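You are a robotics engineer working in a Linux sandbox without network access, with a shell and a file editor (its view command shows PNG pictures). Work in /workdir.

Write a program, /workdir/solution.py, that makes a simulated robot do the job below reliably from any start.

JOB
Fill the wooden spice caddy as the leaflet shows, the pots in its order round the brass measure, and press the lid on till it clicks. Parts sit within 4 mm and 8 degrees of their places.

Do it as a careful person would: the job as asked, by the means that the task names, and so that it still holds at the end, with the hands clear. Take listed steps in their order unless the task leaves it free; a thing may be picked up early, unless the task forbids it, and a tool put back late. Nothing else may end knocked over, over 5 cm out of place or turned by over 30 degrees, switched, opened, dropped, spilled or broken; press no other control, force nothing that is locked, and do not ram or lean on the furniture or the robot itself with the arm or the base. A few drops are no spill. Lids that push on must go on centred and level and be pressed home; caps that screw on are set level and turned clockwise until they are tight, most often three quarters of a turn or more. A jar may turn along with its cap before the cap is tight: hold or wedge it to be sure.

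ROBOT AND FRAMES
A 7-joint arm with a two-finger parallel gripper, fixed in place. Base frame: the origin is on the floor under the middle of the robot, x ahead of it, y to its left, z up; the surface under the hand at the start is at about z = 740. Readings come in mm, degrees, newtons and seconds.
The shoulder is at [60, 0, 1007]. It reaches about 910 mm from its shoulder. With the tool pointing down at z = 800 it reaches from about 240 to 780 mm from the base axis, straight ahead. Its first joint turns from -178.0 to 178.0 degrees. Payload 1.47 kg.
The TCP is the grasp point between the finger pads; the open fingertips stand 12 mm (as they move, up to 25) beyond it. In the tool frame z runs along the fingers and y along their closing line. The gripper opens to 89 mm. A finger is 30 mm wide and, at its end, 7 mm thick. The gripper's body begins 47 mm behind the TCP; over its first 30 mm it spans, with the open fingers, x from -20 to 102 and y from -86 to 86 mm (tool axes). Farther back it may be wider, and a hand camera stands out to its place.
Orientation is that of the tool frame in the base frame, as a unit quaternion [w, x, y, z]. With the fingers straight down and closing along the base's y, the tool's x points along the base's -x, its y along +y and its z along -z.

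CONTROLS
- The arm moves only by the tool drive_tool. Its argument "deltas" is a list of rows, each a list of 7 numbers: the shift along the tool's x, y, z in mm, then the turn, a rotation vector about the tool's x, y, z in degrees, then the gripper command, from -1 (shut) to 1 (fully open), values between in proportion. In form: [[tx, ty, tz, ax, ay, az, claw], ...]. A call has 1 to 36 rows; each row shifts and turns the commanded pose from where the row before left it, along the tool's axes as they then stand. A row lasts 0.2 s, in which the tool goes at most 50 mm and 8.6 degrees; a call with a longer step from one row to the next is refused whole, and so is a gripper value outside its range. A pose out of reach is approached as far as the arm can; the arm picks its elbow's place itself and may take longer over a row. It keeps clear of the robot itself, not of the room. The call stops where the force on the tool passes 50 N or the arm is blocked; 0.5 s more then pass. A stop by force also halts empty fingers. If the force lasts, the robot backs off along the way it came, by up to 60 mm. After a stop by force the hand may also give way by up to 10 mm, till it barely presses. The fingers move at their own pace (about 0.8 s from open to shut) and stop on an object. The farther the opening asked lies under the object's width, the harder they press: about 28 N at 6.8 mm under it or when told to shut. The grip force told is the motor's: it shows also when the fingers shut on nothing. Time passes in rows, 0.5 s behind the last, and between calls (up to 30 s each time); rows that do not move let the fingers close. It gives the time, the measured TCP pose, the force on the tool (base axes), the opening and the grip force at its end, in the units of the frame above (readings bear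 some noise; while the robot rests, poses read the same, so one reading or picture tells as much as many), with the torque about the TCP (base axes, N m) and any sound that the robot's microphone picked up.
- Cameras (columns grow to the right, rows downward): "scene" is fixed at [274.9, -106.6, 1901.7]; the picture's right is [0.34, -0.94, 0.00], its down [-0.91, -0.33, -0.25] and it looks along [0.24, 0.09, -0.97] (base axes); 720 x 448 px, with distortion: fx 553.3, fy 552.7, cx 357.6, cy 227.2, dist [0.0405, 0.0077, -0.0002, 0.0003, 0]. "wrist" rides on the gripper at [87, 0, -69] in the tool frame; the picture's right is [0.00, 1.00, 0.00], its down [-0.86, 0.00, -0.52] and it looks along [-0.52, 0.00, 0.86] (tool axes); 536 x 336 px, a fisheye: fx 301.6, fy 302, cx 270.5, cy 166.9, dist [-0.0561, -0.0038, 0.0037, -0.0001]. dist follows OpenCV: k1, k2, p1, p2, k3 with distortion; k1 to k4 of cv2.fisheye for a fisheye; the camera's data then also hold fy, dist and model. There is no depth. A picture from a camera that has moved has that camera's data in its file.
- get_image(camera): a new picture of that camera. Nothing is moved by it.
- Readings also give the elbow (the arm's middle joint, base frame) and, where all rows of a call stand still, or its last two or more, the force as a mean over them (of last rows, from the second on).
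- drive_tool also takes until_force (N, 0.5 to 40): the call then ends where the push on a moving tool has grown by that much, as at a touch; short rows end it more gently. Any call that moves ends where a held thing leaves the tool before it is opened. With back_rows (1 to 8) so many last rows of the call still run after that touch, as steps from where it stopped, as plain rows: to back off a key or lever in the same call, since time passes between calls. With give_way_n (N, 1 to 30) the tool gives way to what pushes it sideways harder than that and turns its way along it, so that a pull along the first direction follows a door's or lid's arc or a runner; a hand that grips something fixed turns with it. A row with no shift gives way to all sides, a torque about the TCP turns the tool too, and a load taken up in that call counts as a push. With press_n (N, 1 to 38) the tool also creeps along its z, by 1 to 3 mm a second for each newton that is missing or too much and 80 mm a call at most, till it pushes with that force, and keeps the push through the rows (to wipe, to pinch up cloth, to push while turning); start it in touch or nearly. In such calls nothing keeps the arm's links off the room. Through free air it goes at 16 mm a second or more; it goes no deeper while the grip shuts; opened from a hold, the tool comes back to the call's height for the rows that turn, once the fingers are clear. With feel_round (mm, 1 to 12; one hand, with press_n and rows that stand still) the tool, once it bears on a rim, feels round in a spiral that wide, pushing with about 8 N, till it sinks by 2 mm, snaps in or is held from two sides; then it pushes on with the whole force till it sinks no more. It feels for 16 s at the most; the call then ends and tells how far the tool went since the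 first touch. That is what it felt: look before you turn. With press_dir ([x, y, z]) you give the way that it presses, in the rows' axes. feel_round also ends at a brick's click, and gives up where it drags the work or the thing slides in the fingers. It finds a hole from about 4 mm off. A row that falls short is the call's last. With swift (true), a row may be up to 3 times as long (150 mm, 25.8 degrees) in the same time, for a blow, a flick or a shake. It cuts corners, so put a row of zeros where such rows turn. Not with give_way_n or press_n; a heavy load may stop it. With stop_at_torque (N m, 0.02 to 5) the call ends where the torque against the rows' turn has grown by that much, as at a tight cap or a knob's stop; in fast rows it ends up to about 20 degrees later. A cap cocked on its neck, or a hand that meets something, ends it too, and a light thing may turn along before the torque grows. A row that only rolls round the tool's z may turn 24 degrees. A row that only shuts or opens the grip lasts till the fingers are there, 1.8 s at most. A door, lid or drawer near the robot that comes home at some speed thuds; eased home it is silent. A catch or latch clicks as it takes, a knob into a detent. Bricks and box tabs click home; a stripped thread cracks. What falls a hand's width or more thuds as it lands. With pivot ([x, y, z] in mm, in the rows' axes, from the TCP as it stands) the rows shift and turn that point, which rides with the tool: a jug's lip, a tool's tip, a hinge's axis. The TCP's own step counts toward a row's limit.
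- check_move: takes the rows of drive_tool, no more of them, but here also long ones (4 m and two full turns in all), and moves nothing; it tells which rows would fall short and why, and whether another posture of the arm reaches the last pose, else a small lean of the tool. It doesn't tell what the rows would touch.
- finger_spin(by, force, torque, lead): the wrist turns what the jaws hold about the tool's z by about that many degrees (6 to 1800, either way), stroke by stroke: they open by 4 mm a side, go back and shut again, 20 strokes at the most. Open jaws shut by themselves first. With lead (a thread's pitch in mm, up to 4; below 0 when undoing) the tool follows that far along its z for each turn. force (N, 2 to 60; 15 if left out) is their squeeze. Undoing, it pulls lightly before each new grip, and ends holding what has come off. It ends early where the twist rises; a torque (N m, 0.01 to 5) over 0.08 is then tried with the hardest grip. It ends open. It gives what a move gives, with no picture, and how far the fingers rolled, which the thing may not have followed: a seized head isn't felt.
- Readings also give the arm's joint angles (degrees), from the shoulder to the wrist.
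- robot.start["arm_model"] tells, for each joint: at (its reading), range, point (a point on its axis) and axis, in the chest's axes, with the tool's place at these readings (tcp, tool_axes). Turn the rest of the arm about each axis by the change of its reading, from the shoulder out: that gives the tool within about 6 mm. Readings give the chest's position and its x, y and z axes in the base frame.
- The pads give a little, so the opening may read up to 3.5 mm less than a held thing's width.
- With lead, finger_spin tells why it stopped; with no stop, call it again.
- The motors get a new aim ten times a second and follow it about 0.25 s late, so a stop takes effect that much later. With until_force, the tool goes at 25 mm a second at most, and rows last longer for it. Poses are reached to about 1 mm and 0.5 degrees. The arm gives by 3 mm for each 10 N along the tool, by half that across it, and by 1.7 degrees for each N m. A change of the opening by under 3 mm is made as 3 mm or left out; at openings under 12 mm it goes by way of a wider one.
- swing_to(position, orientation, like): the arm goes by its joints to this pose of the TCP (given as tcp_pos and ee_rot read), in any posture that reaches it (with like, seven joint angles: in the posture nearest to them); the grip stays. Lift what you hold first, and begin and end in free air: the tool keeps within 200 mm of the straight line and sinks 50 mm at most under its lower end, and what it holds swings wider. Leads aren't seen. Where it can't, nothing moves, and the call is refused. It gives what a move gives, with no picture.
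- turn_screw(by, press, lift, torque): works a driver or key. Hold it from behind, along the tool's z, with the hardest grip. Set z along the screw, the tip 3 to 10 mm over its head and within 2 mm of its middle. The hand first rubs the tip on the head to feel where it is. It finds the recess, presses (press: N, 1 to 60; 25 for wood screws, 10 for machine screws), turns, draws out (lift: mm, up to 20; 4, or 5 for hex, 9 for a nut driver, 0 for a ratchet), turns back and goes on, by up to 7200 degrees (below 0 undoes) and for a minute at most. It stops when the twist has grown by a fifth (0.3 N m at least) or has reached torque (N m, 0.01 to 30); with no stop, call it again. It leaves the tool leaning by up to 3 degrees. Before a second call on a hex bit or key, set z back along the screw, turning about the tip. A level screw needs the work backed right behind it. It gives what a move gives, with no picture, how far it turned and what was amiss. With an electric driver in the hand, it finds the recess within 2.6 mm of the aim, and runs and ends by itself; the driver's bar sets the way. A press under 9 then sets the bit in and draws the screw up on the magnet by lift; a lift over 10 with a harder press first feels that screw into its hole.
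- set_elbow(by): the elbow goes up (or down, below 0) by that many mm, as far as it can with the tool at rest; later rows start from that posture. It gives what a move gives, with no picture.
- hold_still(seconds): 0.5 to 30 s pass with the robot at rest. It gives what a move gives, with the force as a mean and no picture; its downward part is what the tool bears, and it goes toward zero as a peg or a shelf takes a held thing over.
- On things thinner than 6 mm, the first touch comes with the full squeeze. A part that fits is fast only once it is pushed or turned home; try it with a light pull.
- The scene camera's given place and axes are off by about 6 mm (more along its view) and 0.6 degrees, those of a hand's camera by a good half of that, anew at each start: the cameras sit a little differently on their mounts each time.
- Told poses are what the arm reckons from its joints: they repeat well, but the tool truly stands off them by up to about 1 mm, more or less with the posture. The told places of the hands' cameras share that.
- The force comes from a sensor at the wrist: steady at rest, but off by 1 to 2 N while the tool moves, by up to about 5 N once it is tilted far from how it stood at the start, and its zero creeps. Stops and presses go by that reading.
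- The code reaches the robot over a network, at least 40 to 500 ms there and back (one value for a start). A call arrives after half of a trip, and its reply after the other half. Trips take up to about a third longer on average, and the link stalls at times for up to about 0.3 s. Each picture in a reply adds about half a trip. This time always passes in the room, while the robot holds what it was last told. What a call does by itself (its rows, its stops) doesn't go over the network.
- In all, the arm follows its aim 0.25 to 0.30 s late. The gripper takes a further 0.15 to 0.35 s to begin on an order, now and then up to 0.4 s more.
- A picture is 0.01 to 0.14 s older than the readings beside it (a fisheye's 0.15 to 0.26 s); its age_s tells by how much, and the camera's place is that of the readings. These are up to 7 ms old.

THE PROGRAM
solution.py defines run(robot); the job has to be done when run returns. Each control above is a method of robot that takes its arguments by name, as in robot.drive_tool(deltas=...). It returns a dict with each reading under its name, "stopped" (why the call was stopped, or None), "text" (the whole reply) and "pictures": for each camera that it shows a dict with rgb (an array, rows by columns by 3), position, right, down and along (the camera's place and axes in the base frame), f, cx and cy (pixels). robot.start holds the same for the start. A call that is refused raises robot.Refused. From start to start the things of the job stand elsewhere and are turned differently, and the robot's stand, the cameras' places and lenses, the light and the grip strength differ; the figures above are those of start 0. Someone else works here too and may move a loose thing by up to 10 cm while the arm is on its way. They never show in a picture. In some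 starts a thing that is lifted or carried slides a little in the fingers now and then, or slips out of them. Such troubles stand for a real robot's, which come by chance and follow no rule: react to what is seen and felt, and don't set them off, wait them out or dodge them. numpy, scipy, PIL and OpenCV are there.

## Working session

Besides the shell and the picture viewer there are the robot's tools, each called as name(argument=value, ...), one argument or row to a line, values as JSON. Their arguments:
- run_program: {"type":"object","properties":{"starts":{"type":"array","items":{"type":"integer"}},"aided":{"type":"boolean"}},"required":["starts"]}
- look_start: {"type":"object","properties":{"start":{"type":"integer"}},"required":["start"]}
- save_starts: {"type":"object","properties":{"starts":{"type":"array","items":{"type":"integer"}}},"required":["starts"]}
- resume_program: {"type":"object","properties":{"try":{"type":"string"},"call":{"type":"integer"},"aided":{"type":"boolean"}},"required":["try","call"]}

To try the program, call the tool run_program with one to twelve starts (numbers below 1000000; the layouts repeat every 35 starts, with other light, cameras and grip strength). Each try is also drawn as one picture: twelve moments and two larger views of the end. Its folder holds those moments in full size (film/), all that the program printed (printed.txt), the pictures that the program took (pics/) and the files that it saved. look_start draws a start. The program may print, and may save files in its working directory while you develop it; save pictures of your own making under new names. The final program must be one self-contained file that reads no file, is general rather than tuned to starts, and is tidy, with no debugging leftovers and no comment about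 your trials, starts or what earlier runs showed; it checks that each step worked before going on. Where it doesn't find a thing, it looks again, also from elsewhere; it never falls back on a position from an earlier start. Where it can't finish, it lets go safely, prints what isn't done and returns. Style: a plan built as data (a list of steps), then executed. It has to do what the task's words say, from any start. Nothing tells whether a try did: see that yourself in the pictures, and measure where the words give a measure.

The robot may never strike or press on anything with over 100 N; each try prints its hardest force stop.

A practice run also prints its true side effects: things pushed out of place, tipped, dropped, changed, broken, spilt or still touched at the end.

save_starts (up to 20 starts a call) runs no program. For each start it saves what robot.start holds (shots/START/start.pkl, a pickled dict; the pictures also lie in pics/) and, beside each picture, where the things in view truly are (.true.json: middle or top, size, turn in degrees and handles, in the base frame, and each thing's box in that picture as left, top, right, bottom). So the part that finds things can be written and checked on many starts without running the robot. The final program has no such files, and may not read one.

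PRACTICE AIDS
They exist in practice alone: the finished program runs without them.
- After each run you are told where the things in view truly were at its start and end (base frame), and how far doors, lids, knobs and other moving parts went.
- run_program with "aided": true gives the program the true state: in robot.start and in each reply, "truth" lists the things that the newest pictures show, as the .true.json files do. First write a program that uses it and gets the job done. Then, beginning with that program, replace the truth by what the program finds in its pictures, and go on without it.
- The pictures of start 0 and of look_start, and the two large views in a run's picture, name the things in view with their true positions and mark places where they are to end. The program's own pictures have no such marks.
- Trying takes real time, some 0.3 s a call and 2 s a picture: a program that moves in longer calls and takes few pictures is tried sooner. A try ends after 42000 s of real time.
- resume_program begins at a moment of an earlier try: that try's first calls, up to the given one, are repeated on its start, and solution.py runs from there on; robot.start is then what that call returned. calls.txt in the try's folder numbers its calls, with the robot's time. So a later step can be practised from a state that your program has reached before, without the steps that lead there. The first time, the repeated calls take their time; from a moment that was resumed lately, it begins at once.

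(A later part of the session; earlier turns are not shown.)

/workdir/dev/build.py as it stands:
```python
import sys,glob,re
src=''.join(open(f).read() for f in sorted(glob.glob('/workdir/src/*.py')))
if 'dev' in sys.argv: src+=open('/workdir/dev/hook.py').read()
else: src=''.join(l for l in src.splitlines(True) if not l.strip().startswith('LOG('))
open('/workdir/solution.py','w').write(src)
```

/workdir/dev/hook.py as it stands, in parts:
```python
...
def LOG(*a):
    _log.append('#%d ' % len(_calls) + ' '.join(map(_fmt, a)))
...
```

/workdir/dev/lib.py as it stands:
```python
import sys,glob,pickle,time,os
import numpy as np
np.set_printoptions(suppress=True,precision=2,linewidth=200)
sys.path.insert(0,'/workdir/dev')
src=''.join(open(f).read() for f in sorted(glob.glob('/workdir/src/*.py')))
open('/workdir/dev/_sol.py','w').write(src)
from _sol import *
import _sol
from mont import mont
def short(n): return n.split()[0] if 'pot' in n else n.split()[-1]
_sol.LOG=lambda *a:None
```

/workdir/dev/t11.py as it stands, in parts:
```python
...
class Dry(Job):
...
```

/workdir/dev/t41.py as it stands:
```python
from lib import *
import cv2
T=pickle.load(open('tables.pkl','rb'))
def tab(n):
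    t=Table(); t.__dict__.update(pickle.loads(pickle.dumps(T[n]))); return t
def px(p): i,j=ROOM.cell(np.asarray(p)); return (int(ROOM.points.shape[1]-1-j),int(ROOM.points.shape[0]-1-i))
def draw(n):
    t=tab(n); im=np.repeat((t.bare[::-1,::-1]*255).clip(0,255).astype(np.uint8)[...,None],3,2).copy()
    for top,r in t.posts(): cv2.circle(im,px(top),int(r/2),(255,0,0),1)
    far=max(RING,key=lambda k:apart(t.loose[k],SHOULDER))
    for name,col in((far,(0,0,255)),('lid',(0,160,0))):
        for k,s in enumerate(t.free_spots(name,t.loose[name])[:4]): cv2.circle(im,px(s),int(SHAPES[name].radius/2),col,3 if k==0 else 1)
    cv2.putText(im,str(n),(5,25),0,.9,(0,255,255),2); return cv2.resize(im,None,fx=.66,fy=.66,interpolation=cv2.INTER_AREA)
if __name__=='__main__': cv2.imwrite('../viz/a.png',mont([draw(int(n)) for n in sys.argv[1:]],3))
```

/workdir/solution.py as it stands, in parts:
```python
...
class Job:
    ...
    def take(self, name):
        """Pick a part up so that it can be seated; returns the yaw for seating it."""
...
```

View /workdir/viz/a.png

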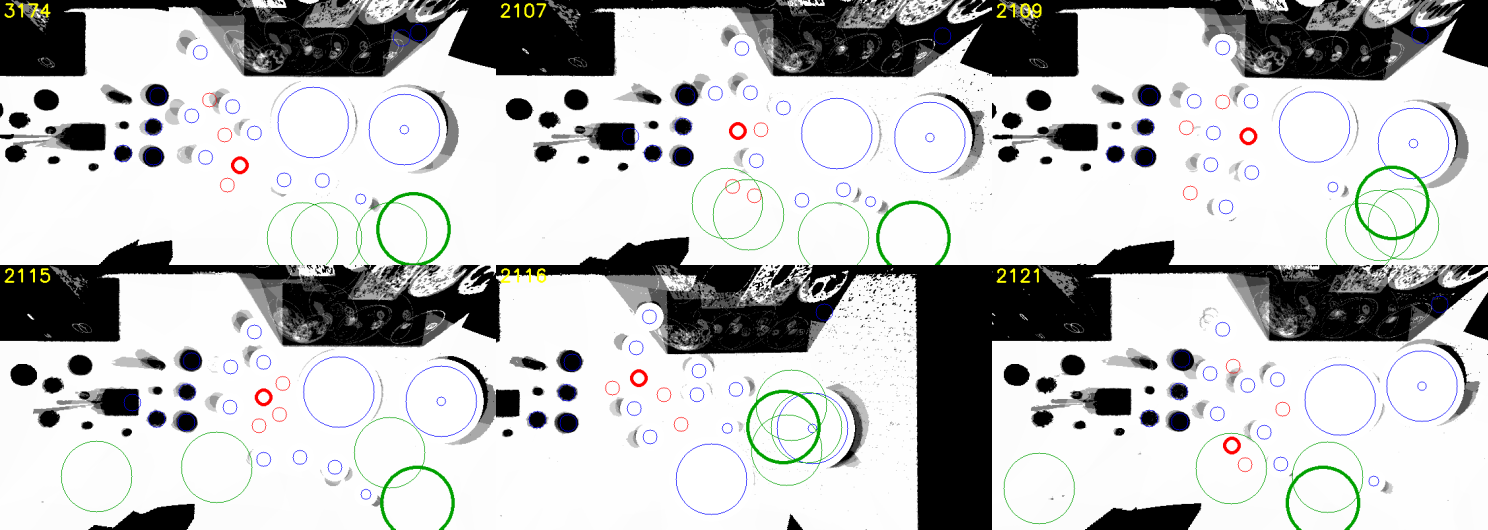

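```bash
cd /workdir/dev; cat > t43.py <<'E'
from t41 import *
from t11 import Dry
from multiprocessing import Pool
def go(n):
    t=tab(n); d=Dry(t)
    for k in ('measure','beige','black','green','white','brown','red','yellow','lid'):
        try: d.take(k)
        except Setback as e: d.o.append('FAIL '+str(e)); t.loose.pop(k,0)
        t.seated.append(k)
    return n,' '.join(d.o)
if __name__=='__main__':
    R=Pool(2).map(go,list(T)); print(len(R),'fail',[r for r in R if 'FAIL' in r[1] or 'SLIDE' in r[1]],'shifts',np.bincount([r[1].count('>') for r in R]))
E
time python3 t43.py; python3 t35.py 6; cd ..; python3 dev/build.py; cp -r src src_v9; cp solution.py solution_v9.py; md5sum solution.py; awk 'length>120' solution.py | wc -l; grep -c "LOG" solution.py; python3 -c "import solution; print(len(solution.PLAN))"; mv dev/ends.txt dev/ends_v8.txt
```

```text
71 fail [] shifts [16 49  6]
34
210 fail 0
3 1 white [895. 307.] 890 172 55 True SLIDE(white t65 v0) white(30,0)
e2eee884fb693d0f44904097c0ee7a23  solution.py
0
0
12
real	0m29.725s
user	0m56.654s
sys	0m0.983s
```

run_program(
  starts=[4200,4201,4202,4203,4204,4205,4206,4207,4208,4209,4210,4211],
)

```text
start 4200: the program ran to its end; ended at 423 s after 231 calls; force stops 0; side effects: none; picture: runs/036_start4200/film.png
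truly, at the start (base frame, mm): round wooden spice caddy middle [646.0, -7.0, 757.0], turned -86.0 degrees; yellow turmeric pot middle [786.0, 342.0, 761.0], turned 13.0 degrees; red chilli pot middle [347.0, 250.0, 761.0], turned -86.0 degrees; white salt pot middle [724.0, 170.0, 761.0], turned -53.0 degrees; green fennel pot middle [692.0, 329.0, 761.0], turned -34.0 degrees; black mustard pot middle [587.0, 157.0, 761.0], turned 62.0 degrees; beige coriander pot middle [455.0, 273.0, 761.0], turned 22.0 degrees; brown cumin pot middle [594.0, 326.0, 761.0], turned -131.0 degrees; brass measure middle [459.0, -11.0, 760.0], turned -170.0 degrees; wooden window lid middle [588.0, -334.0, 777.0], turned -59.0 degrees
truly, at the end (base frame, mm): round wooden spice caddy middle [646.0, -7.0, 757.0], turned -86.0 degrees; yellow turmeric pot middle [573.0, -11.0, 781.0], turned -92.0 degrees; red chilli pot middle [604.0, -66.0, 781.0], turned -134.0 degrees; white salt pot middle [667.0, -74.0, 781.0], turned -79.0 degrees; green fennel pot middle [713.0, -32.0, 781.0], turned -119.0 degrees; black mustard pot middle [707.0, 30.0, 781.0], turned 48.0 degrees; beige coriander pot middle [656.0, 65.0, 781.0], turned -7.0 degrees; brown cumin pot middle [596.0, 47.0, 781.0], turned -158.0 degrees; brass measure middle [645.0, -7.0, 780.0], turned -170.0 degrees; wooden window lid middle [646.0, -6.0, 804.0], turned -27.0 degrees; spice caddy leaflet middle [877.0, -5.0, 873.0], turned -91.0 degrees
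seat the green pot: a move was stopped in row 7: the held thing left the tool
seat the white pot: a move was stopped in row 6: the held thing left the tool
seat the yellow pot: a move was stopped in row 6: the held thing left the tool
The caddy is filled and its lid has clicked home.

start 4201: the program ran to its end; ended at 436 s after 208 calls; force stops 0; side effects: none; picture: runs/036_start4201/film.png
truly, at the start (base frame, mm): round wooden spice caddy middle [597.0, 110.0, 757.0], turned -90.0 degrees; yellow turmeric pot middle [523.0, 335.0, 761.0], turned -177.0 degrees; red chilli pot middle [587.0, 312.0, 761.0], turned 0.0 degrees; white salt pot middle [869.0, 322.0, 761.0], turned -156.0 degrees; green fennel pot middle [786.0, 337.0, 761.0], turned 47.0 degrees; black mustard pot middle [404.0, 91.0, 761.0], turned -107.0 degrees; beige coriander pot middle [374.0, 181.0, 761.0], turned 158.0 degrees; brown cumin pot middle [674.0, 307.0, 761.0], turned 111.0 degrees; brass measure middle [418.0, -137.0, 760.0], turned -12.0 degrees; wooden window lid middle [651.0, -136.0, 777.0], turned 89.0 degrees
truly, at the end (base frame, mm): round wooden spice caddy middle [597.0, 110.0, 757.0], turned -90.0 degrees; yellow turmeric pot middle [524.0, 111.0, 781.0], turned -140.0 degrees; red chilli pot middle [552.0, 55.0, 781.0], turned -24.0 degrees; white salt pot middle [612.0, 40.0, 781.0], turned -149.0 degrees; green fennel pot middle [661.0, 79.0, 781.0], turned 70.0 degrees; black mustard pot middle [662.0, 142.0, 781.0], turned -124.0 degrees; beige coriander pot middle [613.0, 180.0, 781.0], turned 145.0 degrees; brown cumin pot middle [552.0, 167.0, 781.0], turned 102.0 degrees; brass measure middle [597.0, 110.0, 780.0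], turned 20.0 degrees; wooden window lid middle [597.0, 110.0, 804.0], turned 113.0 degrees; spice caddy leaflet middle [884.0, 50.0, 873.0], turned -90.0 degrees
seat the white pot: a move was stopped in row 6: the held thing left the tool
The caddy is filled and its lid has clicked home.

start 4202: the program ran to its end; ended at 405 s after 210 calls; force stops 0; side effects: none; picture: runs/036_start4202/film.png
truly, at the start (base frame, mm): round wooden spice caddy middle [652.0, -1.0, 757.0], turned -93.0 degrees; yellow turmeric pot middle [542.0, 323.0, 761.0], turned -110.0 degrees; red chilli pot middle [479.0, 83.0, 761.0], turned 166.0 degrees; white salt pot middle [727.0, 203.0, 761.0], turned 106.0 degrees; green fennel pot middle [809.0, 248.0, 761.0], turned -162.0 degrees; black mustard pot middle [572.0, 166.0, 761.0], turned 111.0 degrees; beige coriander pot middle [415.0, -1.0, 761.0], turned 98.0 degrees; brown cumin pot middle [645.0, 203.0, 761.0], turned -179.0 degrees; brass measure middle [443.0, -111.0, 760.0], turned 29.0 degrees; wooden window lid middle [594.0, -330.0, 777.0], turned -102.0 degrees
truly, at the end (base frame, mm): round wooden spice caddy middle [652.0, -1.0, 757.0], turned -93.0 degrees; yellow turmeric pot middle [578.0, 2.0, 781.0], turned -69.0 degrees; red chilli pot middle [604.0, -54.0, 781.0], turned 149.0 degrees; white salt pot middle [664.0, -71.0, 781.0], turned 87.0 degrees; green fennel pot middle [714.0, -35.0, 781.0], turned -138.0 degrees; black mustard pot middle [717.0, 28.0, 781.0], turned 91.0 degrees; beige coriander pot middle [670.0, 69.0, 781.0], turned 88.0 degrees; brown cumin pot middle [609.0, 58.0, 781.0], turned 168.0 degrees; brass measure middle [651.0, 0.0, 780.0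], turned 44.0 degrees; wooden window lid middle [651.0, -1.0, 804.0], turned -71.0 degrees; spice caddy leaflet middle [884.0, -50.0, 873.0], turned -90.0 degrees
seat the beige pot: the fingers missed the beige pot
seat the beige pot: the beige pot stands differently than planned for
seat the beige pot: a move was stopped in row 6: the held thing left the tool
The caddy is filled and its lid has clicked home.

start 4203: the program ran to its end; ended at 374 s after 212 calls; force stops 0; side effects: none; picture: runs/036_start4203/film.png
truly, at the start (base frame, mm): round wooden spice caddy middle [700.0, -51.0, 757.0], turned -97.0 degrees; yellow turmeric pot middle [563.0, 207.0, 761.0], turned -33.0 degrees; red chilli pot middle [726.0, 139.0, 761.0], turned 117.0 degrees; white salt pot middle [873.0, 258.0, 761.0], turned -130.0 degrees; green fennel pot middle [716.0, 239.0, 761.0], turned 64.0 degrees; black mustard pot middle [440.0, 21.0, 761.0], turned -105.0 degrees; beige coriander pot middle [651.0, 150.0, 761.0], turned -169.0 degrees; brown cumin pot middle [435.0, -86.0, 761.0], turned -175.0 degrees; brass measure middle [565.0, -216.0, 760.0], turned -58.0 degrees; wooden window lid middle [709.0, -386.0, 777.0], turned 179.0 degrees; blue guide ring middle [595.0, 380.0, 745.0], turned -134.0 degrees; white studded wheel middle [605.0, 470.0, 747.0], turned 107.0 degrees; white studded wheel middle [685.0, 380.0, 747.0], turned 141.0 degrees; black spacer middle [690.0, 470.0, 745.0], turned 158.0 degrees; docker axle middle [655.0, 580.0, 848.0], turned -90.0 degrees; red guide ring middle [780.0, 370.0, 745.0], turned 90.0 degrees
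truly, at the end (base frame, mm): round wooden spice caddy middle [700.0, -51.0, 757.0], turned -97.0 degrees; yellow turmeric pot middle [629.0, -44.0, 781.0], turned 16.0 degrees; red chilli pot middle [650.0, -102.0, 781.0], turned 92.0 degrees; white salt pot middle [708.0, -124.0, 781.0], turned -160.0 degrees; green fennel pot middle [762.0, -90.0, 781.0], turned -13.0 degrees; black mustard pot middle [769.0, -29.0, 781.0], turned -122.0 degrees; beige coriander pot middle [725.0, 16.0, 781.0], turned 178.0 degrees; brown cumin pot middle [663.0, 9.0, 781.0], turned -161.0 degrees; brass measure middle [701.0, -52.0, 780.0], turned -40.0 degrees; wooden window lid middle [700.0, -52.0, 804.0], turned -154.0 degrees; spice caddy leaflet middle [934.0, -100.0, 873.0], turned -90.0 degrees
seat the black pot: a move was stopped in row 5: the held thing left the tool
seat the red pot: the red pot stands differently than planned for
seat the red pot: the red pot stands differently than planned for
The caddy is filled and its lid has clicked home.

start 4204: the program ran to its end; ended at 363 s after 212 calls; force stops 0; side effects: none; picture: runs/036_start4204/film.png
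truly, at the start (base frame, mm): round wooden spice caddy middle [675.0, 20.0, 757.0], turned -90.0 degrees; yellow turmeric pot middle [641.0, 355.0, 761.0], turned -59.0 degrees; red chilli pot middle [446.0, 283.0, 761.0], turned -36.0 degrees; white salt pot middle [822.0, 259.0, 761.0], turned -96.0 degrees; green fennel pot middle [733.0, 176.0, 761.0], turned 6.0 degrees; black mustard pot middle [514.0, 91.0, 761.0], turned -23.0 degrees; beige coriander pot middle [570.0, 224.0, 761.0], turned -178.0 degrees; brown cumin pot middle [731.0, 333.0, 761.0], turned -26.0 degrees; brass measure middle [528.0, -18.0, 760.0], turned -26.0 degrees; wooden window lid middle [601.0, -247.0, 777.0], turned -71.0 degrees
truly, at the end (base frame, mm): round wooden spice caddy middle [675.0, 20.0, 757.0], turned -90.0 degrees; yellow turmeric pot middle [603.0, 20.0, 781.0], turned -14.0 degrees; red chilli pot middle [629.0, -36.0, 781.0], turned -75.0 degrees; white salt pot middle [691.0, -50.0, 781.0], turned -115.0 degrees; green fennel pot middle [739.0, -11.0, 781.0], turned -65.0 degrees; black mustard pot middle [740.0, 51.0, 781.0], turned -35.0 degrees; beige coriander pot middle [690.0, 90.0, 781.0], turned 166.0 degrees; brown cumin pot middle [630.0, 76.0, 781.0], turned -45.0 degrees; brass measure middle [675.0, 19.0, 780.0], turned -22.0 degrees; wooden window lid middle [675.0, 20.0, 804.0], turned -45.0 degrees; spice caddy leaflet middle [915.0, -72.0, 873.0], turned -88.0 degrees
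seat the green pot: a move was stopped in row 6: the held thing left the tool
seat the white pot: the white pot did not come down on the table
The caddy is filled and its lid has clicked home.

start 4205: the program ran to its end; ended at 548 s after 252 calls; force stops 0; side effects: none; picture: runs/036_start4205/film.png
truly, at the start (base frame, mm): round wooden spice caddy middle [694.0, 7.0, 757.0], turned -84.0 degrees; yellow turmeric pot middle [610.0, 182.0, 761.0], turned 164.0 degrees; red chilli pot middle [504.0, 153.0, 761.0], turned 175.0 degrees; white salt pot middle [825.0, 283.0, 761.0], turned -118.0 degrees; green fennel pot middle [719.0, 230.0, 761.0], turned 7.0 degrees; black mustard pot middle [473.0, -72.0, 761.0], turned 71.0 degrees; beige coriander pot middle [658.0, 338.0, 761.0], turned 4.0 degrees; brown cumin pot middle [593.0, 257.0, 761.0], turned 157.0 degrees; brass measure middle [469.0, -179.0, 760.0], turned -49.0 degrees; wooden window lid middle [692.0, -287.0, 777.0], turned 89.0 degrees
truly, at the end (base frame, mm): round wooden spice caddy middle [694.0, 7.0, 757.0], turned -84.0 degrees; yellow turmeric pot middle [622.0, 0.0, 781.0], turned 11.0 degrees; red chilli pot middle [654.0, -53.0, 781.0], turned 150.0 degrees; white salt pot middle [718.0, -61.0, 781.0], turned -132.0 degrees; green fennel pot middle [762.0, -16.0, 781.0], turned -58.0 degrees; black mustard pot middle [755.0, 45.0, 781.0], turned 85.0 degrees; beige coriander pot middle [703.0, 79.0, 781.0], turned -18.0 degrees; brown cumin pot middle [644.0, 59.0, 781.0], turned 117.0 degrees; brass measure middle [695.0, 7.0, 780.0], turned -26.0 degrees; wooden window lid middle [694.0, 7.0, 804.0], turned 114.0 degrees; spice caddy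 leaflet middle [934.0, 0.0, 873.0], turned -90.0 degrees
seat the yellow pot: a move was stopped in row 7: the held thing left the tool
The caddy is filled and its lid has clicked home.

start 4206: the program ran to its end; ended at 332 s after 186 calls; force stops 0; side effects: none; picture: runs/036_start4206/film.png
truly, at the start (base frame, mm): round wooden spice caddy middle [675.0, 70.0, 757.0], turned -90.0 degrees; yellow turmeric pot middle [580.0, 323.0, 761.0], turned 2.0 degrees; red chilli pot middle [534.0, 231.0, 761.0], turned -148.0 degrees; white salt pot middle [665.0, 357.0, 761.0], turned -153.0 degrees; green fennel pot middle [699.0, 245.0, 761.0], turned 43.0 degrees; black mustard pot middle [459.0, 76.0, 761.0], turned 14.0 degrees; beige coriander pot middle [489.0, 406.0, 761.0], turned 20.0 degrees; brown cumin pot middle [823.0, 346.0, 761.0], turned 169.0 degrees; brass measure middle [499.0, -7.0, 760.0], turned -173.0 degrees; wooden window lid middle [613.0, -218.0, 777.0], turned -175.0 degrees
truly, at the end (base frame, mm): round wooden spice caddy middle [675.0, 70.0, 757.0], turned -90.0 degrees; yellow turmeric pot middle [603.0, 70.0, 781.0], turned 48.0 degrees; red chilli pot middle [629.0, 14.0, 781.0], turned -173.0 degrees; white salt pot middle [691.0, 0.0, 781.0], turned 177.0 degrees; green fennel pot middle [739.0, 39.0, 781.0], turned 72.0 degrees; black mustard pot middle [739.0, 101.0, 781.0], turned 7.0 degrees; beige coriander pot middle [690.0, 141.0, 781.0], turned -11.0 degrees; brown cumin pot middle [630.0, 126.0, 781.0], turned 156.0 degrees; brass measure middle [675.0, 69.0, 780.0], turned -167.0 degrees; wooden window lid middle [675.0, 70.0, 804.0], turned -147.0 degrees; spice caddy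 leaflet middle [928.0, 32.0, 873.0], turned -90.0 degrees
The caddy is filled and its lid has clicked home.

start 4207: the program ran to its end; ended at 364 s after 203 calls; force stops 0; side effects: none; picture: runs/036_start4207/film.png
truly, at the start (base frame, mm): round wooden spice caddy middle [615.0, -382.0, 757.0], turned -91.0 degrees; yellow turmeric pot middle [739.0, -120.0, 761.0], turned 153.0 degrees; red chilli pot middle [446.0, -402.0, 761.0], turned -100.0 degrees; white salt pot middle [873.0, -93.0, 761.0], turned -74.0 degrees; green fennel pot middle [736.0, -13.0, 761.0], turned -38.0 degrees; black mustard pot middle [414.0, -276.0, 761.0], turned -158.0 degrees; beige coriander pot middle [691.0, -220.0, 761.0], turned 113.0 degrees; brown cumin pot middle [533.0, -138.0, 761.0], turned 52.0 degrees; brass measure middle [410.0, -485.0, 760.0], turned -41.0 degrees; wooden window lid middle [606.0, -667.0, 777.0], turned 60.0 degrees
truly, at the end (base frame, mm): round wooden spice caddy middle [615.0, -382.0, 757.0], turned -91.0 degrees; yellow turmeric pot middle [544.0, -380.0, 781.0], turned 85.0 degrees; red chilli pot middle [570.0, -437.0, 781.0], turned -94.0 degrees; white salt pot middle [629.0, -452.0, 781.0], turned -71.0 degrees; green fennel pot middle [679.0, -413.0, 781.0], turned -91.0 degrees; black mustard pot middle [681.0, -352.0, 781.0], turned -149.0 degrees; beige coriander pot middle [633.0, -312.0, 781.0], turned 104.0 degrees; brown cumin pot middle [571.0, -324.0, 781.0], turned 40.0 degrees; brass measure middle [615.0, -382.0, 780.0], turned -22.0 degrees; wooden window lid middle [615.0, -382.0, 804.0], turned 76.0 degrees; spice caddy leaflet middle [884.0, -400.0, 873.0], turned -90.0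 degrees
The caddy is filled and its lid has clicked home.

start 4208: the program ran to its end; ended at 364 s after 193 calls; force stops 0; side effects: none; picture: runs/036_start4208/film.png
truly, at the start (base frame, mm): round wooden spice caddy middle [639.0, 8.0, 757.0], turned -100.0 degrees; yellow turmeric pot middle [619.0, 204.0, 761.0], turned -126.0 degrees; red chilli pot middle [469.0, 327.0, 761.0], turned 150.0 degrees; white salt pot middle [742.0, 339.0, 761.0], turned -12.0 degrees; green fennel pot middle [709.0, 216.0, 761.0], turned -21.0 degrees; black mustard pot middle [476.0, 189.0, 761.0], turned 87.0 degrees; beige coriander pot middle [412.0, -48.0, 761.0], turned -159.0 degrees; brown cumin pot middle [391.0, 43.0, 761.0], turned 113.0 degrees; brass measure middle [370.0, 119.0, 760.0], turned 64.0 degrees; wooden window lid middle [568.0, -334.0, 777.0], turned -3.0 degrees
truly, at the end (base frame, mm): round wooden spice caddy middle [639.0, 8.0, 757.0], turned -100.0 degrees; yellow turmeric pot middle [569.0, 20.0, 781.0], turned -78.0 degrees; red chilli pot middle [585.0, -39.0, 781.0], turned 107.0 degrees; white salt pot middle [641.0, -63.0, 781.0], turned -44.0 degrees; green fennel pot middle [697.0, -34.0, 781.0], turned 2.0 degrees; black mustard pot middle [707.0, 28.0, 781.0], turned 55.0 degrees; beige coriander pot middle [667.0, 75.0, 781.0], turned -145.0 degrees; brown cumin pot middle [604.0, 72.0, 781.0], turned 113.0 degrees; brass measure middle [639.0, 8.0, 780.0], turned 43.0 degrees; wooden window lid middle [639.0, 8.0, 804.0], turned 31.0 degrees; spice caddy leaflet middle [884.0, 0.0, 873.0], turned -90.0 degrees
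seat the red pot: a move was stopped in row 5: the held thing left the tool
The caddy is filled and its lid has clicked home.

start 4209: the program ran to its end; ended at 410 s after 220 calls; force stops 0; side effects: none; picture: runs/036_start4209/film.png
truly, at the start (base frame, mm): round wooden spice caddy middle [636.0, -326.0, 757.0], turned -82.0 degrees; yellow turmeric pot middle [521.0, -11.0, 761.0], turned -74.0 degrees; red chilli pot middle [715.0, 37.0, 761.0], turned -89.0 degrees; white salt pot middle [876.0, -49.0, 761.0], turned -127.0 degrees; green fennel pot middle [714.0, -133.0, 761.0], turned -26.0 degrees; black mustard pot middle [500.0, -137.0, 761.0], turned -48.0 degrees; beige coriander pot middle [619.0, -21.0, 761.0], turned 46.0 degrees; brown cumin pot middle [394.0, -62.0, 761.0], turned -31.0 degrees; brass measure middle [454.0, -383.0, 760.0], turned 154.0 degrees; wooden window lid middle [588.0, -628.0, 777.0], turned 10.0 degrees; blue guide ring middle [545.0, 180.0, 745.0], turned -134.0 degrees; white studded wheel middle [555.0, 270.0, 747.0], turned 107.0 degrees; white studded wheel middle [635.0, 180.0, 747.0], turned 141.0 degrees; docker axle middle [605.0, 380.0, 848.0], turned -90.0 degrees; black spacer middle [640.0, 270.0, 745.0], turned 158.0 degrees
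truly, at the end (base frame, mm): round wooden spice caddy middle [636.0, -326.0, 757.0], turned -82.0 degrees; yellow turmeric pot middle [564.0, -335.0, 781.0], turned -141.0 degrees; red chilli pot middle [599.0, -386.0, 781.0], turned -128.0 degrees; white salt pot middle [660.0, -392.0, 781.0], turned -112.0 degrees; green fennel pot middle [704.0, -347.0, 781.0], turned -58.0 degrees; black mustard pot middle [695.0, -286.0, 781.0], turned -55.0 degrees; beige coriander pot middle [641.0, -253.0, 781.0], turned 24.0 degrees; brown cumin pot middle [583.0, -276.0, 781.0], turned -38.0 degrees; brass measure middle [635.0, -326.0, 780.0], turned 169.0 degrees; wooden window lid middle [636.0, -326.0, 804.0], turned 31.0 degrees; spice caddy leaflet middle [877.0, -326.0, 873.0], turned -91.0 degrees
seat the white pot: the white pot did not come down on the table
seat the white pot: the white pot did not come down on the table
seat the white pot: the white pot did not come down on the table
The caddy is filled and its lid has clicked home.

start 4210: the program ran to its end; ended at 363 s after 204 calls; force stops 0; side effects: none; picture: runs/036_start4210/film.png
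truly, at the start (base frame, mm): round wooden spice caddy middle [709.0, -34.0, 757.0], turned -90.0 degrees; yellow turmeric pot middle [736.0, 160.0, 761.0], turned 111.0 degrees; red chilli pot middle [497.0, 94.0, 761.0], turned -83.0 degrees; white salt pot middle [844.0, 236.0, 761.0], turned 93.0 degrees; green fennel pot middle [569.0, 304.0, 761.0], turned -1.0 degrees; black mustard pot middle [436.0, -36.0, 761.0], turned -165.0 degrees; beige coriander pot middle [663.0, 265.0, 761.0], turned -75.0 degrees; brown cumin pot middle [616.0, 160.0, 761.0], turned 103.0 degrees; brass measure middle [526.0, -92.0, 760.0], turned -165.0 degrees; wooden window lid middle [696.0, -309.0, 777.0], turned 95.0 degrees
truly, at the end (base frame, mm): round wooden spice caddy middle [709.0, -34.0, 757.0], turned -90.0 degrees; yellow turmeric pot middle [636.0, -32.0, 781.0], turned 27.0 degrees; red chilli pot middle [663.0, -90.0, 781.0], turned -104.0 degrees; white salt pot middle [723.0, -104.0, 781.0], turned 74.0 degrees; green fennel pot middle [773.0, -64.0, 781.0], turned -80.0 degrees; black mustard pot middle [773.0, -3.0, 781.0], turned -160.0 degrees; beige coriander pot middle [724.0, 37.0, 781.0], turned -96.0 degrees; brown cumin pot middle [663.0, 23.0, 781.0], turned 89.0 degrees; brass measure middle [708.0, -35.0, 780.0], turned -156.0 degrees; wooden window lid middle [708.0, -34.0, 804.0], turned 118.0 degrees; spice caddy leaflet middle [934.0, -50.0, 873.0], turned -90.0 degrees
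seat the green pot: a move was stopped in row 6: the held thing left the tool
The caddy is filled and its lid has clicked home.

start 4211: the program ran to its end; ended at 346 s after 173 calls; force stops 0; side effects: none; picture: runs/036_start4211/film.png
truly, at the start (base frame, mm): round wooden spice caddy middle [699.0, -236.0, 757.0], turned -90.0 degrees; yellow turmeric pot middle [618.0, -29.0, 761.0], turned 127.0 degrees; red chilli pot middle [463.0, 41.0, 761.0], turned 86.0 degrees; white salt pot middle [719.0, 30.0, 761.0], turned 123.0 degrees; green fennel pot middle [457.0, -117.0, 761.0], turned 18.0 degrees; black mustard pot middle [846.0, 45.0, 761.0], turned -134.0 degrees; beige coriander pot middle [760.0, 137.0, 761.0], turned -70.0 degrees; brown cumin pot middle [545.0, 81.0, 761.0], turned -64.0 degrees; brass measure middle [497.0, -446.0, 760.0], turned 168.0 degrees; wooden window lid middle [667.0, -489.0, 777.0], turned -90.0 degrees; blue guide ring middle [595.0, 230.0, 745.0], turned -134.0 degrees; white studded wheel middle [605.0, 320.0, 747.0], turned 107.0 degrees; white studded wheel middle [685.0, 230.0, 747.0], turned 141.0 degrees; black spacer middle [690.0, 320.0, 745.0], turned 158.0 degrees; docker axle middle [655.0, 430.0, 848.0], turned -90.0 degrees
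truly, at the end (base frame, mm): round wooden spice caddy middle [699.0, -236.0, 757.0], turned -90.0 degrees; yellow turmeric pot middle [626.0, -237.0, 781.0], turned 56.0 degrees; red chilli pot middle [653.0, -293.0, 781.0], turned 55.0 degrees; white salt pot middle [713.0, -307.0, 781.0], turned 119.0 degrees; green fennel pot middle [763.0, -268.0, 781.0], turned -24.0 degrees; black mustard pot middle [763.0, -206.0, 781.0], turned -153.0 degrees; beige coriander pot middle [714.0, -167.0, 781.0], turned -96.0 degrees; brown cumin pot middle [655.0, -180.0, 781.0], turned -90.0 degrees; brass measure middle [698.0, -237.0, 780.0], turned -166.0 degrees; wooden window lid middle [699.0, -236.0, 804.0], turned -72.0 degrees; spice caddy leaflet middle [926.0, -228.0, 873.0], turned -92.0 degrees
The caddy is filled and its lid has clicked home.
```

```bash
cd /workdir && md5sum solution.py && wc -l solution.py && ls && ls runs | tail -15 && ls src
```

```text
e2eee884fb693d0f44904097c0ee7a23  solution.py
1640 solution.py
dev
pics
runs
shots
solution.py
solution_v5.py
solution_v7.py
solution_v8.py
solution_v9.py
src
src_v1
src_v2
src_v3
src_v4
src_v5
src_v6_slide_unwired
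src_v6_snug
src_v7
src_v8
src_v9
start0
viz
035_start3183
035_start3184
035_start3185
036_start4200
036_start4201
036_start4202
036_start4203
036_start4204
036_start4205
036_start4206
036_start4207
036_start4208
036_start4209
036_start4210
036_start4211
a_head.py
b_see.py
c_arm.py
d_plan.py
e_job.py
```

```bash
cd /workdir && cat runs/036_start4209/printed.txt; echo ----; cat runs/036_start4204/printed.txt; echo; ls runs/036_start4209 runs/036_start4209/pics | head -80
```

```text
seat the white pot: the white pot did not come down on the table
seat the white pot: the white pot did not come down on the table
seat the white pot: the white pot did not come down on the table
The caddy is filled and its lid has clicked home.
----
seat the green pot: a move was stopped in row 6: the held thing left the tool
seat the white pot: the white pot did not come down on the table
The caddy is filled and its lid has clicked home.

runs/036_start4209:
calls.txt
film
film.png
pics
printed.txt
solution.py

runs/036_start4209/pics:
000_scene.json
000_scene.png
000_wrist.json
000_wrist.png
002_wrist.json
002_wrist.png
005_wrist.json
005_wrist.png
007_wrist.json
007_wrist.png
010_wrist.json
010_wrist.png
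012_wrist.json
012_wrist.png
015_wrist.json
015_wrist.png
020_wrist.json
020_wrist.png
022_wrist.json
022_wrist.png
025_wrist.json
025_wrist.png
028_wrist.json
028_wrist.png
034_wrist.json
034_wrist.png
038_wrist.json
038_wrist.png
045_wrist.json
045_wrist.png
048_wrist.json
048_wrist.png
054_wrist.json
054_wrist.png
058_wrist.json
058_wrist.png
065_wrist.json
065_wrist.png
068_wrist.json
068_wrist.png
074_wrist.json
074_wrist.png
078_wrist.json
078_wrist.png
085_wrist.json
085_wrist.png
087_wrist.json
087_wrist.png
094_wrist.json
094_wrist.png
097_wrist.json
097_wrist.png
105_wrist.json
105_wrist.png
109_wrist.json
109_wrist.png
115_wrist.json
115_wrist.png
136_wrist.json
136_wrist.png
138_wrist.json
138_wrist.png
141_wrist.json
141_wrist.png
143_wrist.json
143_wrist.png
145_wrist.json
145_wrist.png
151_wrist.json
151_wrist.png
154_wrist.json
```

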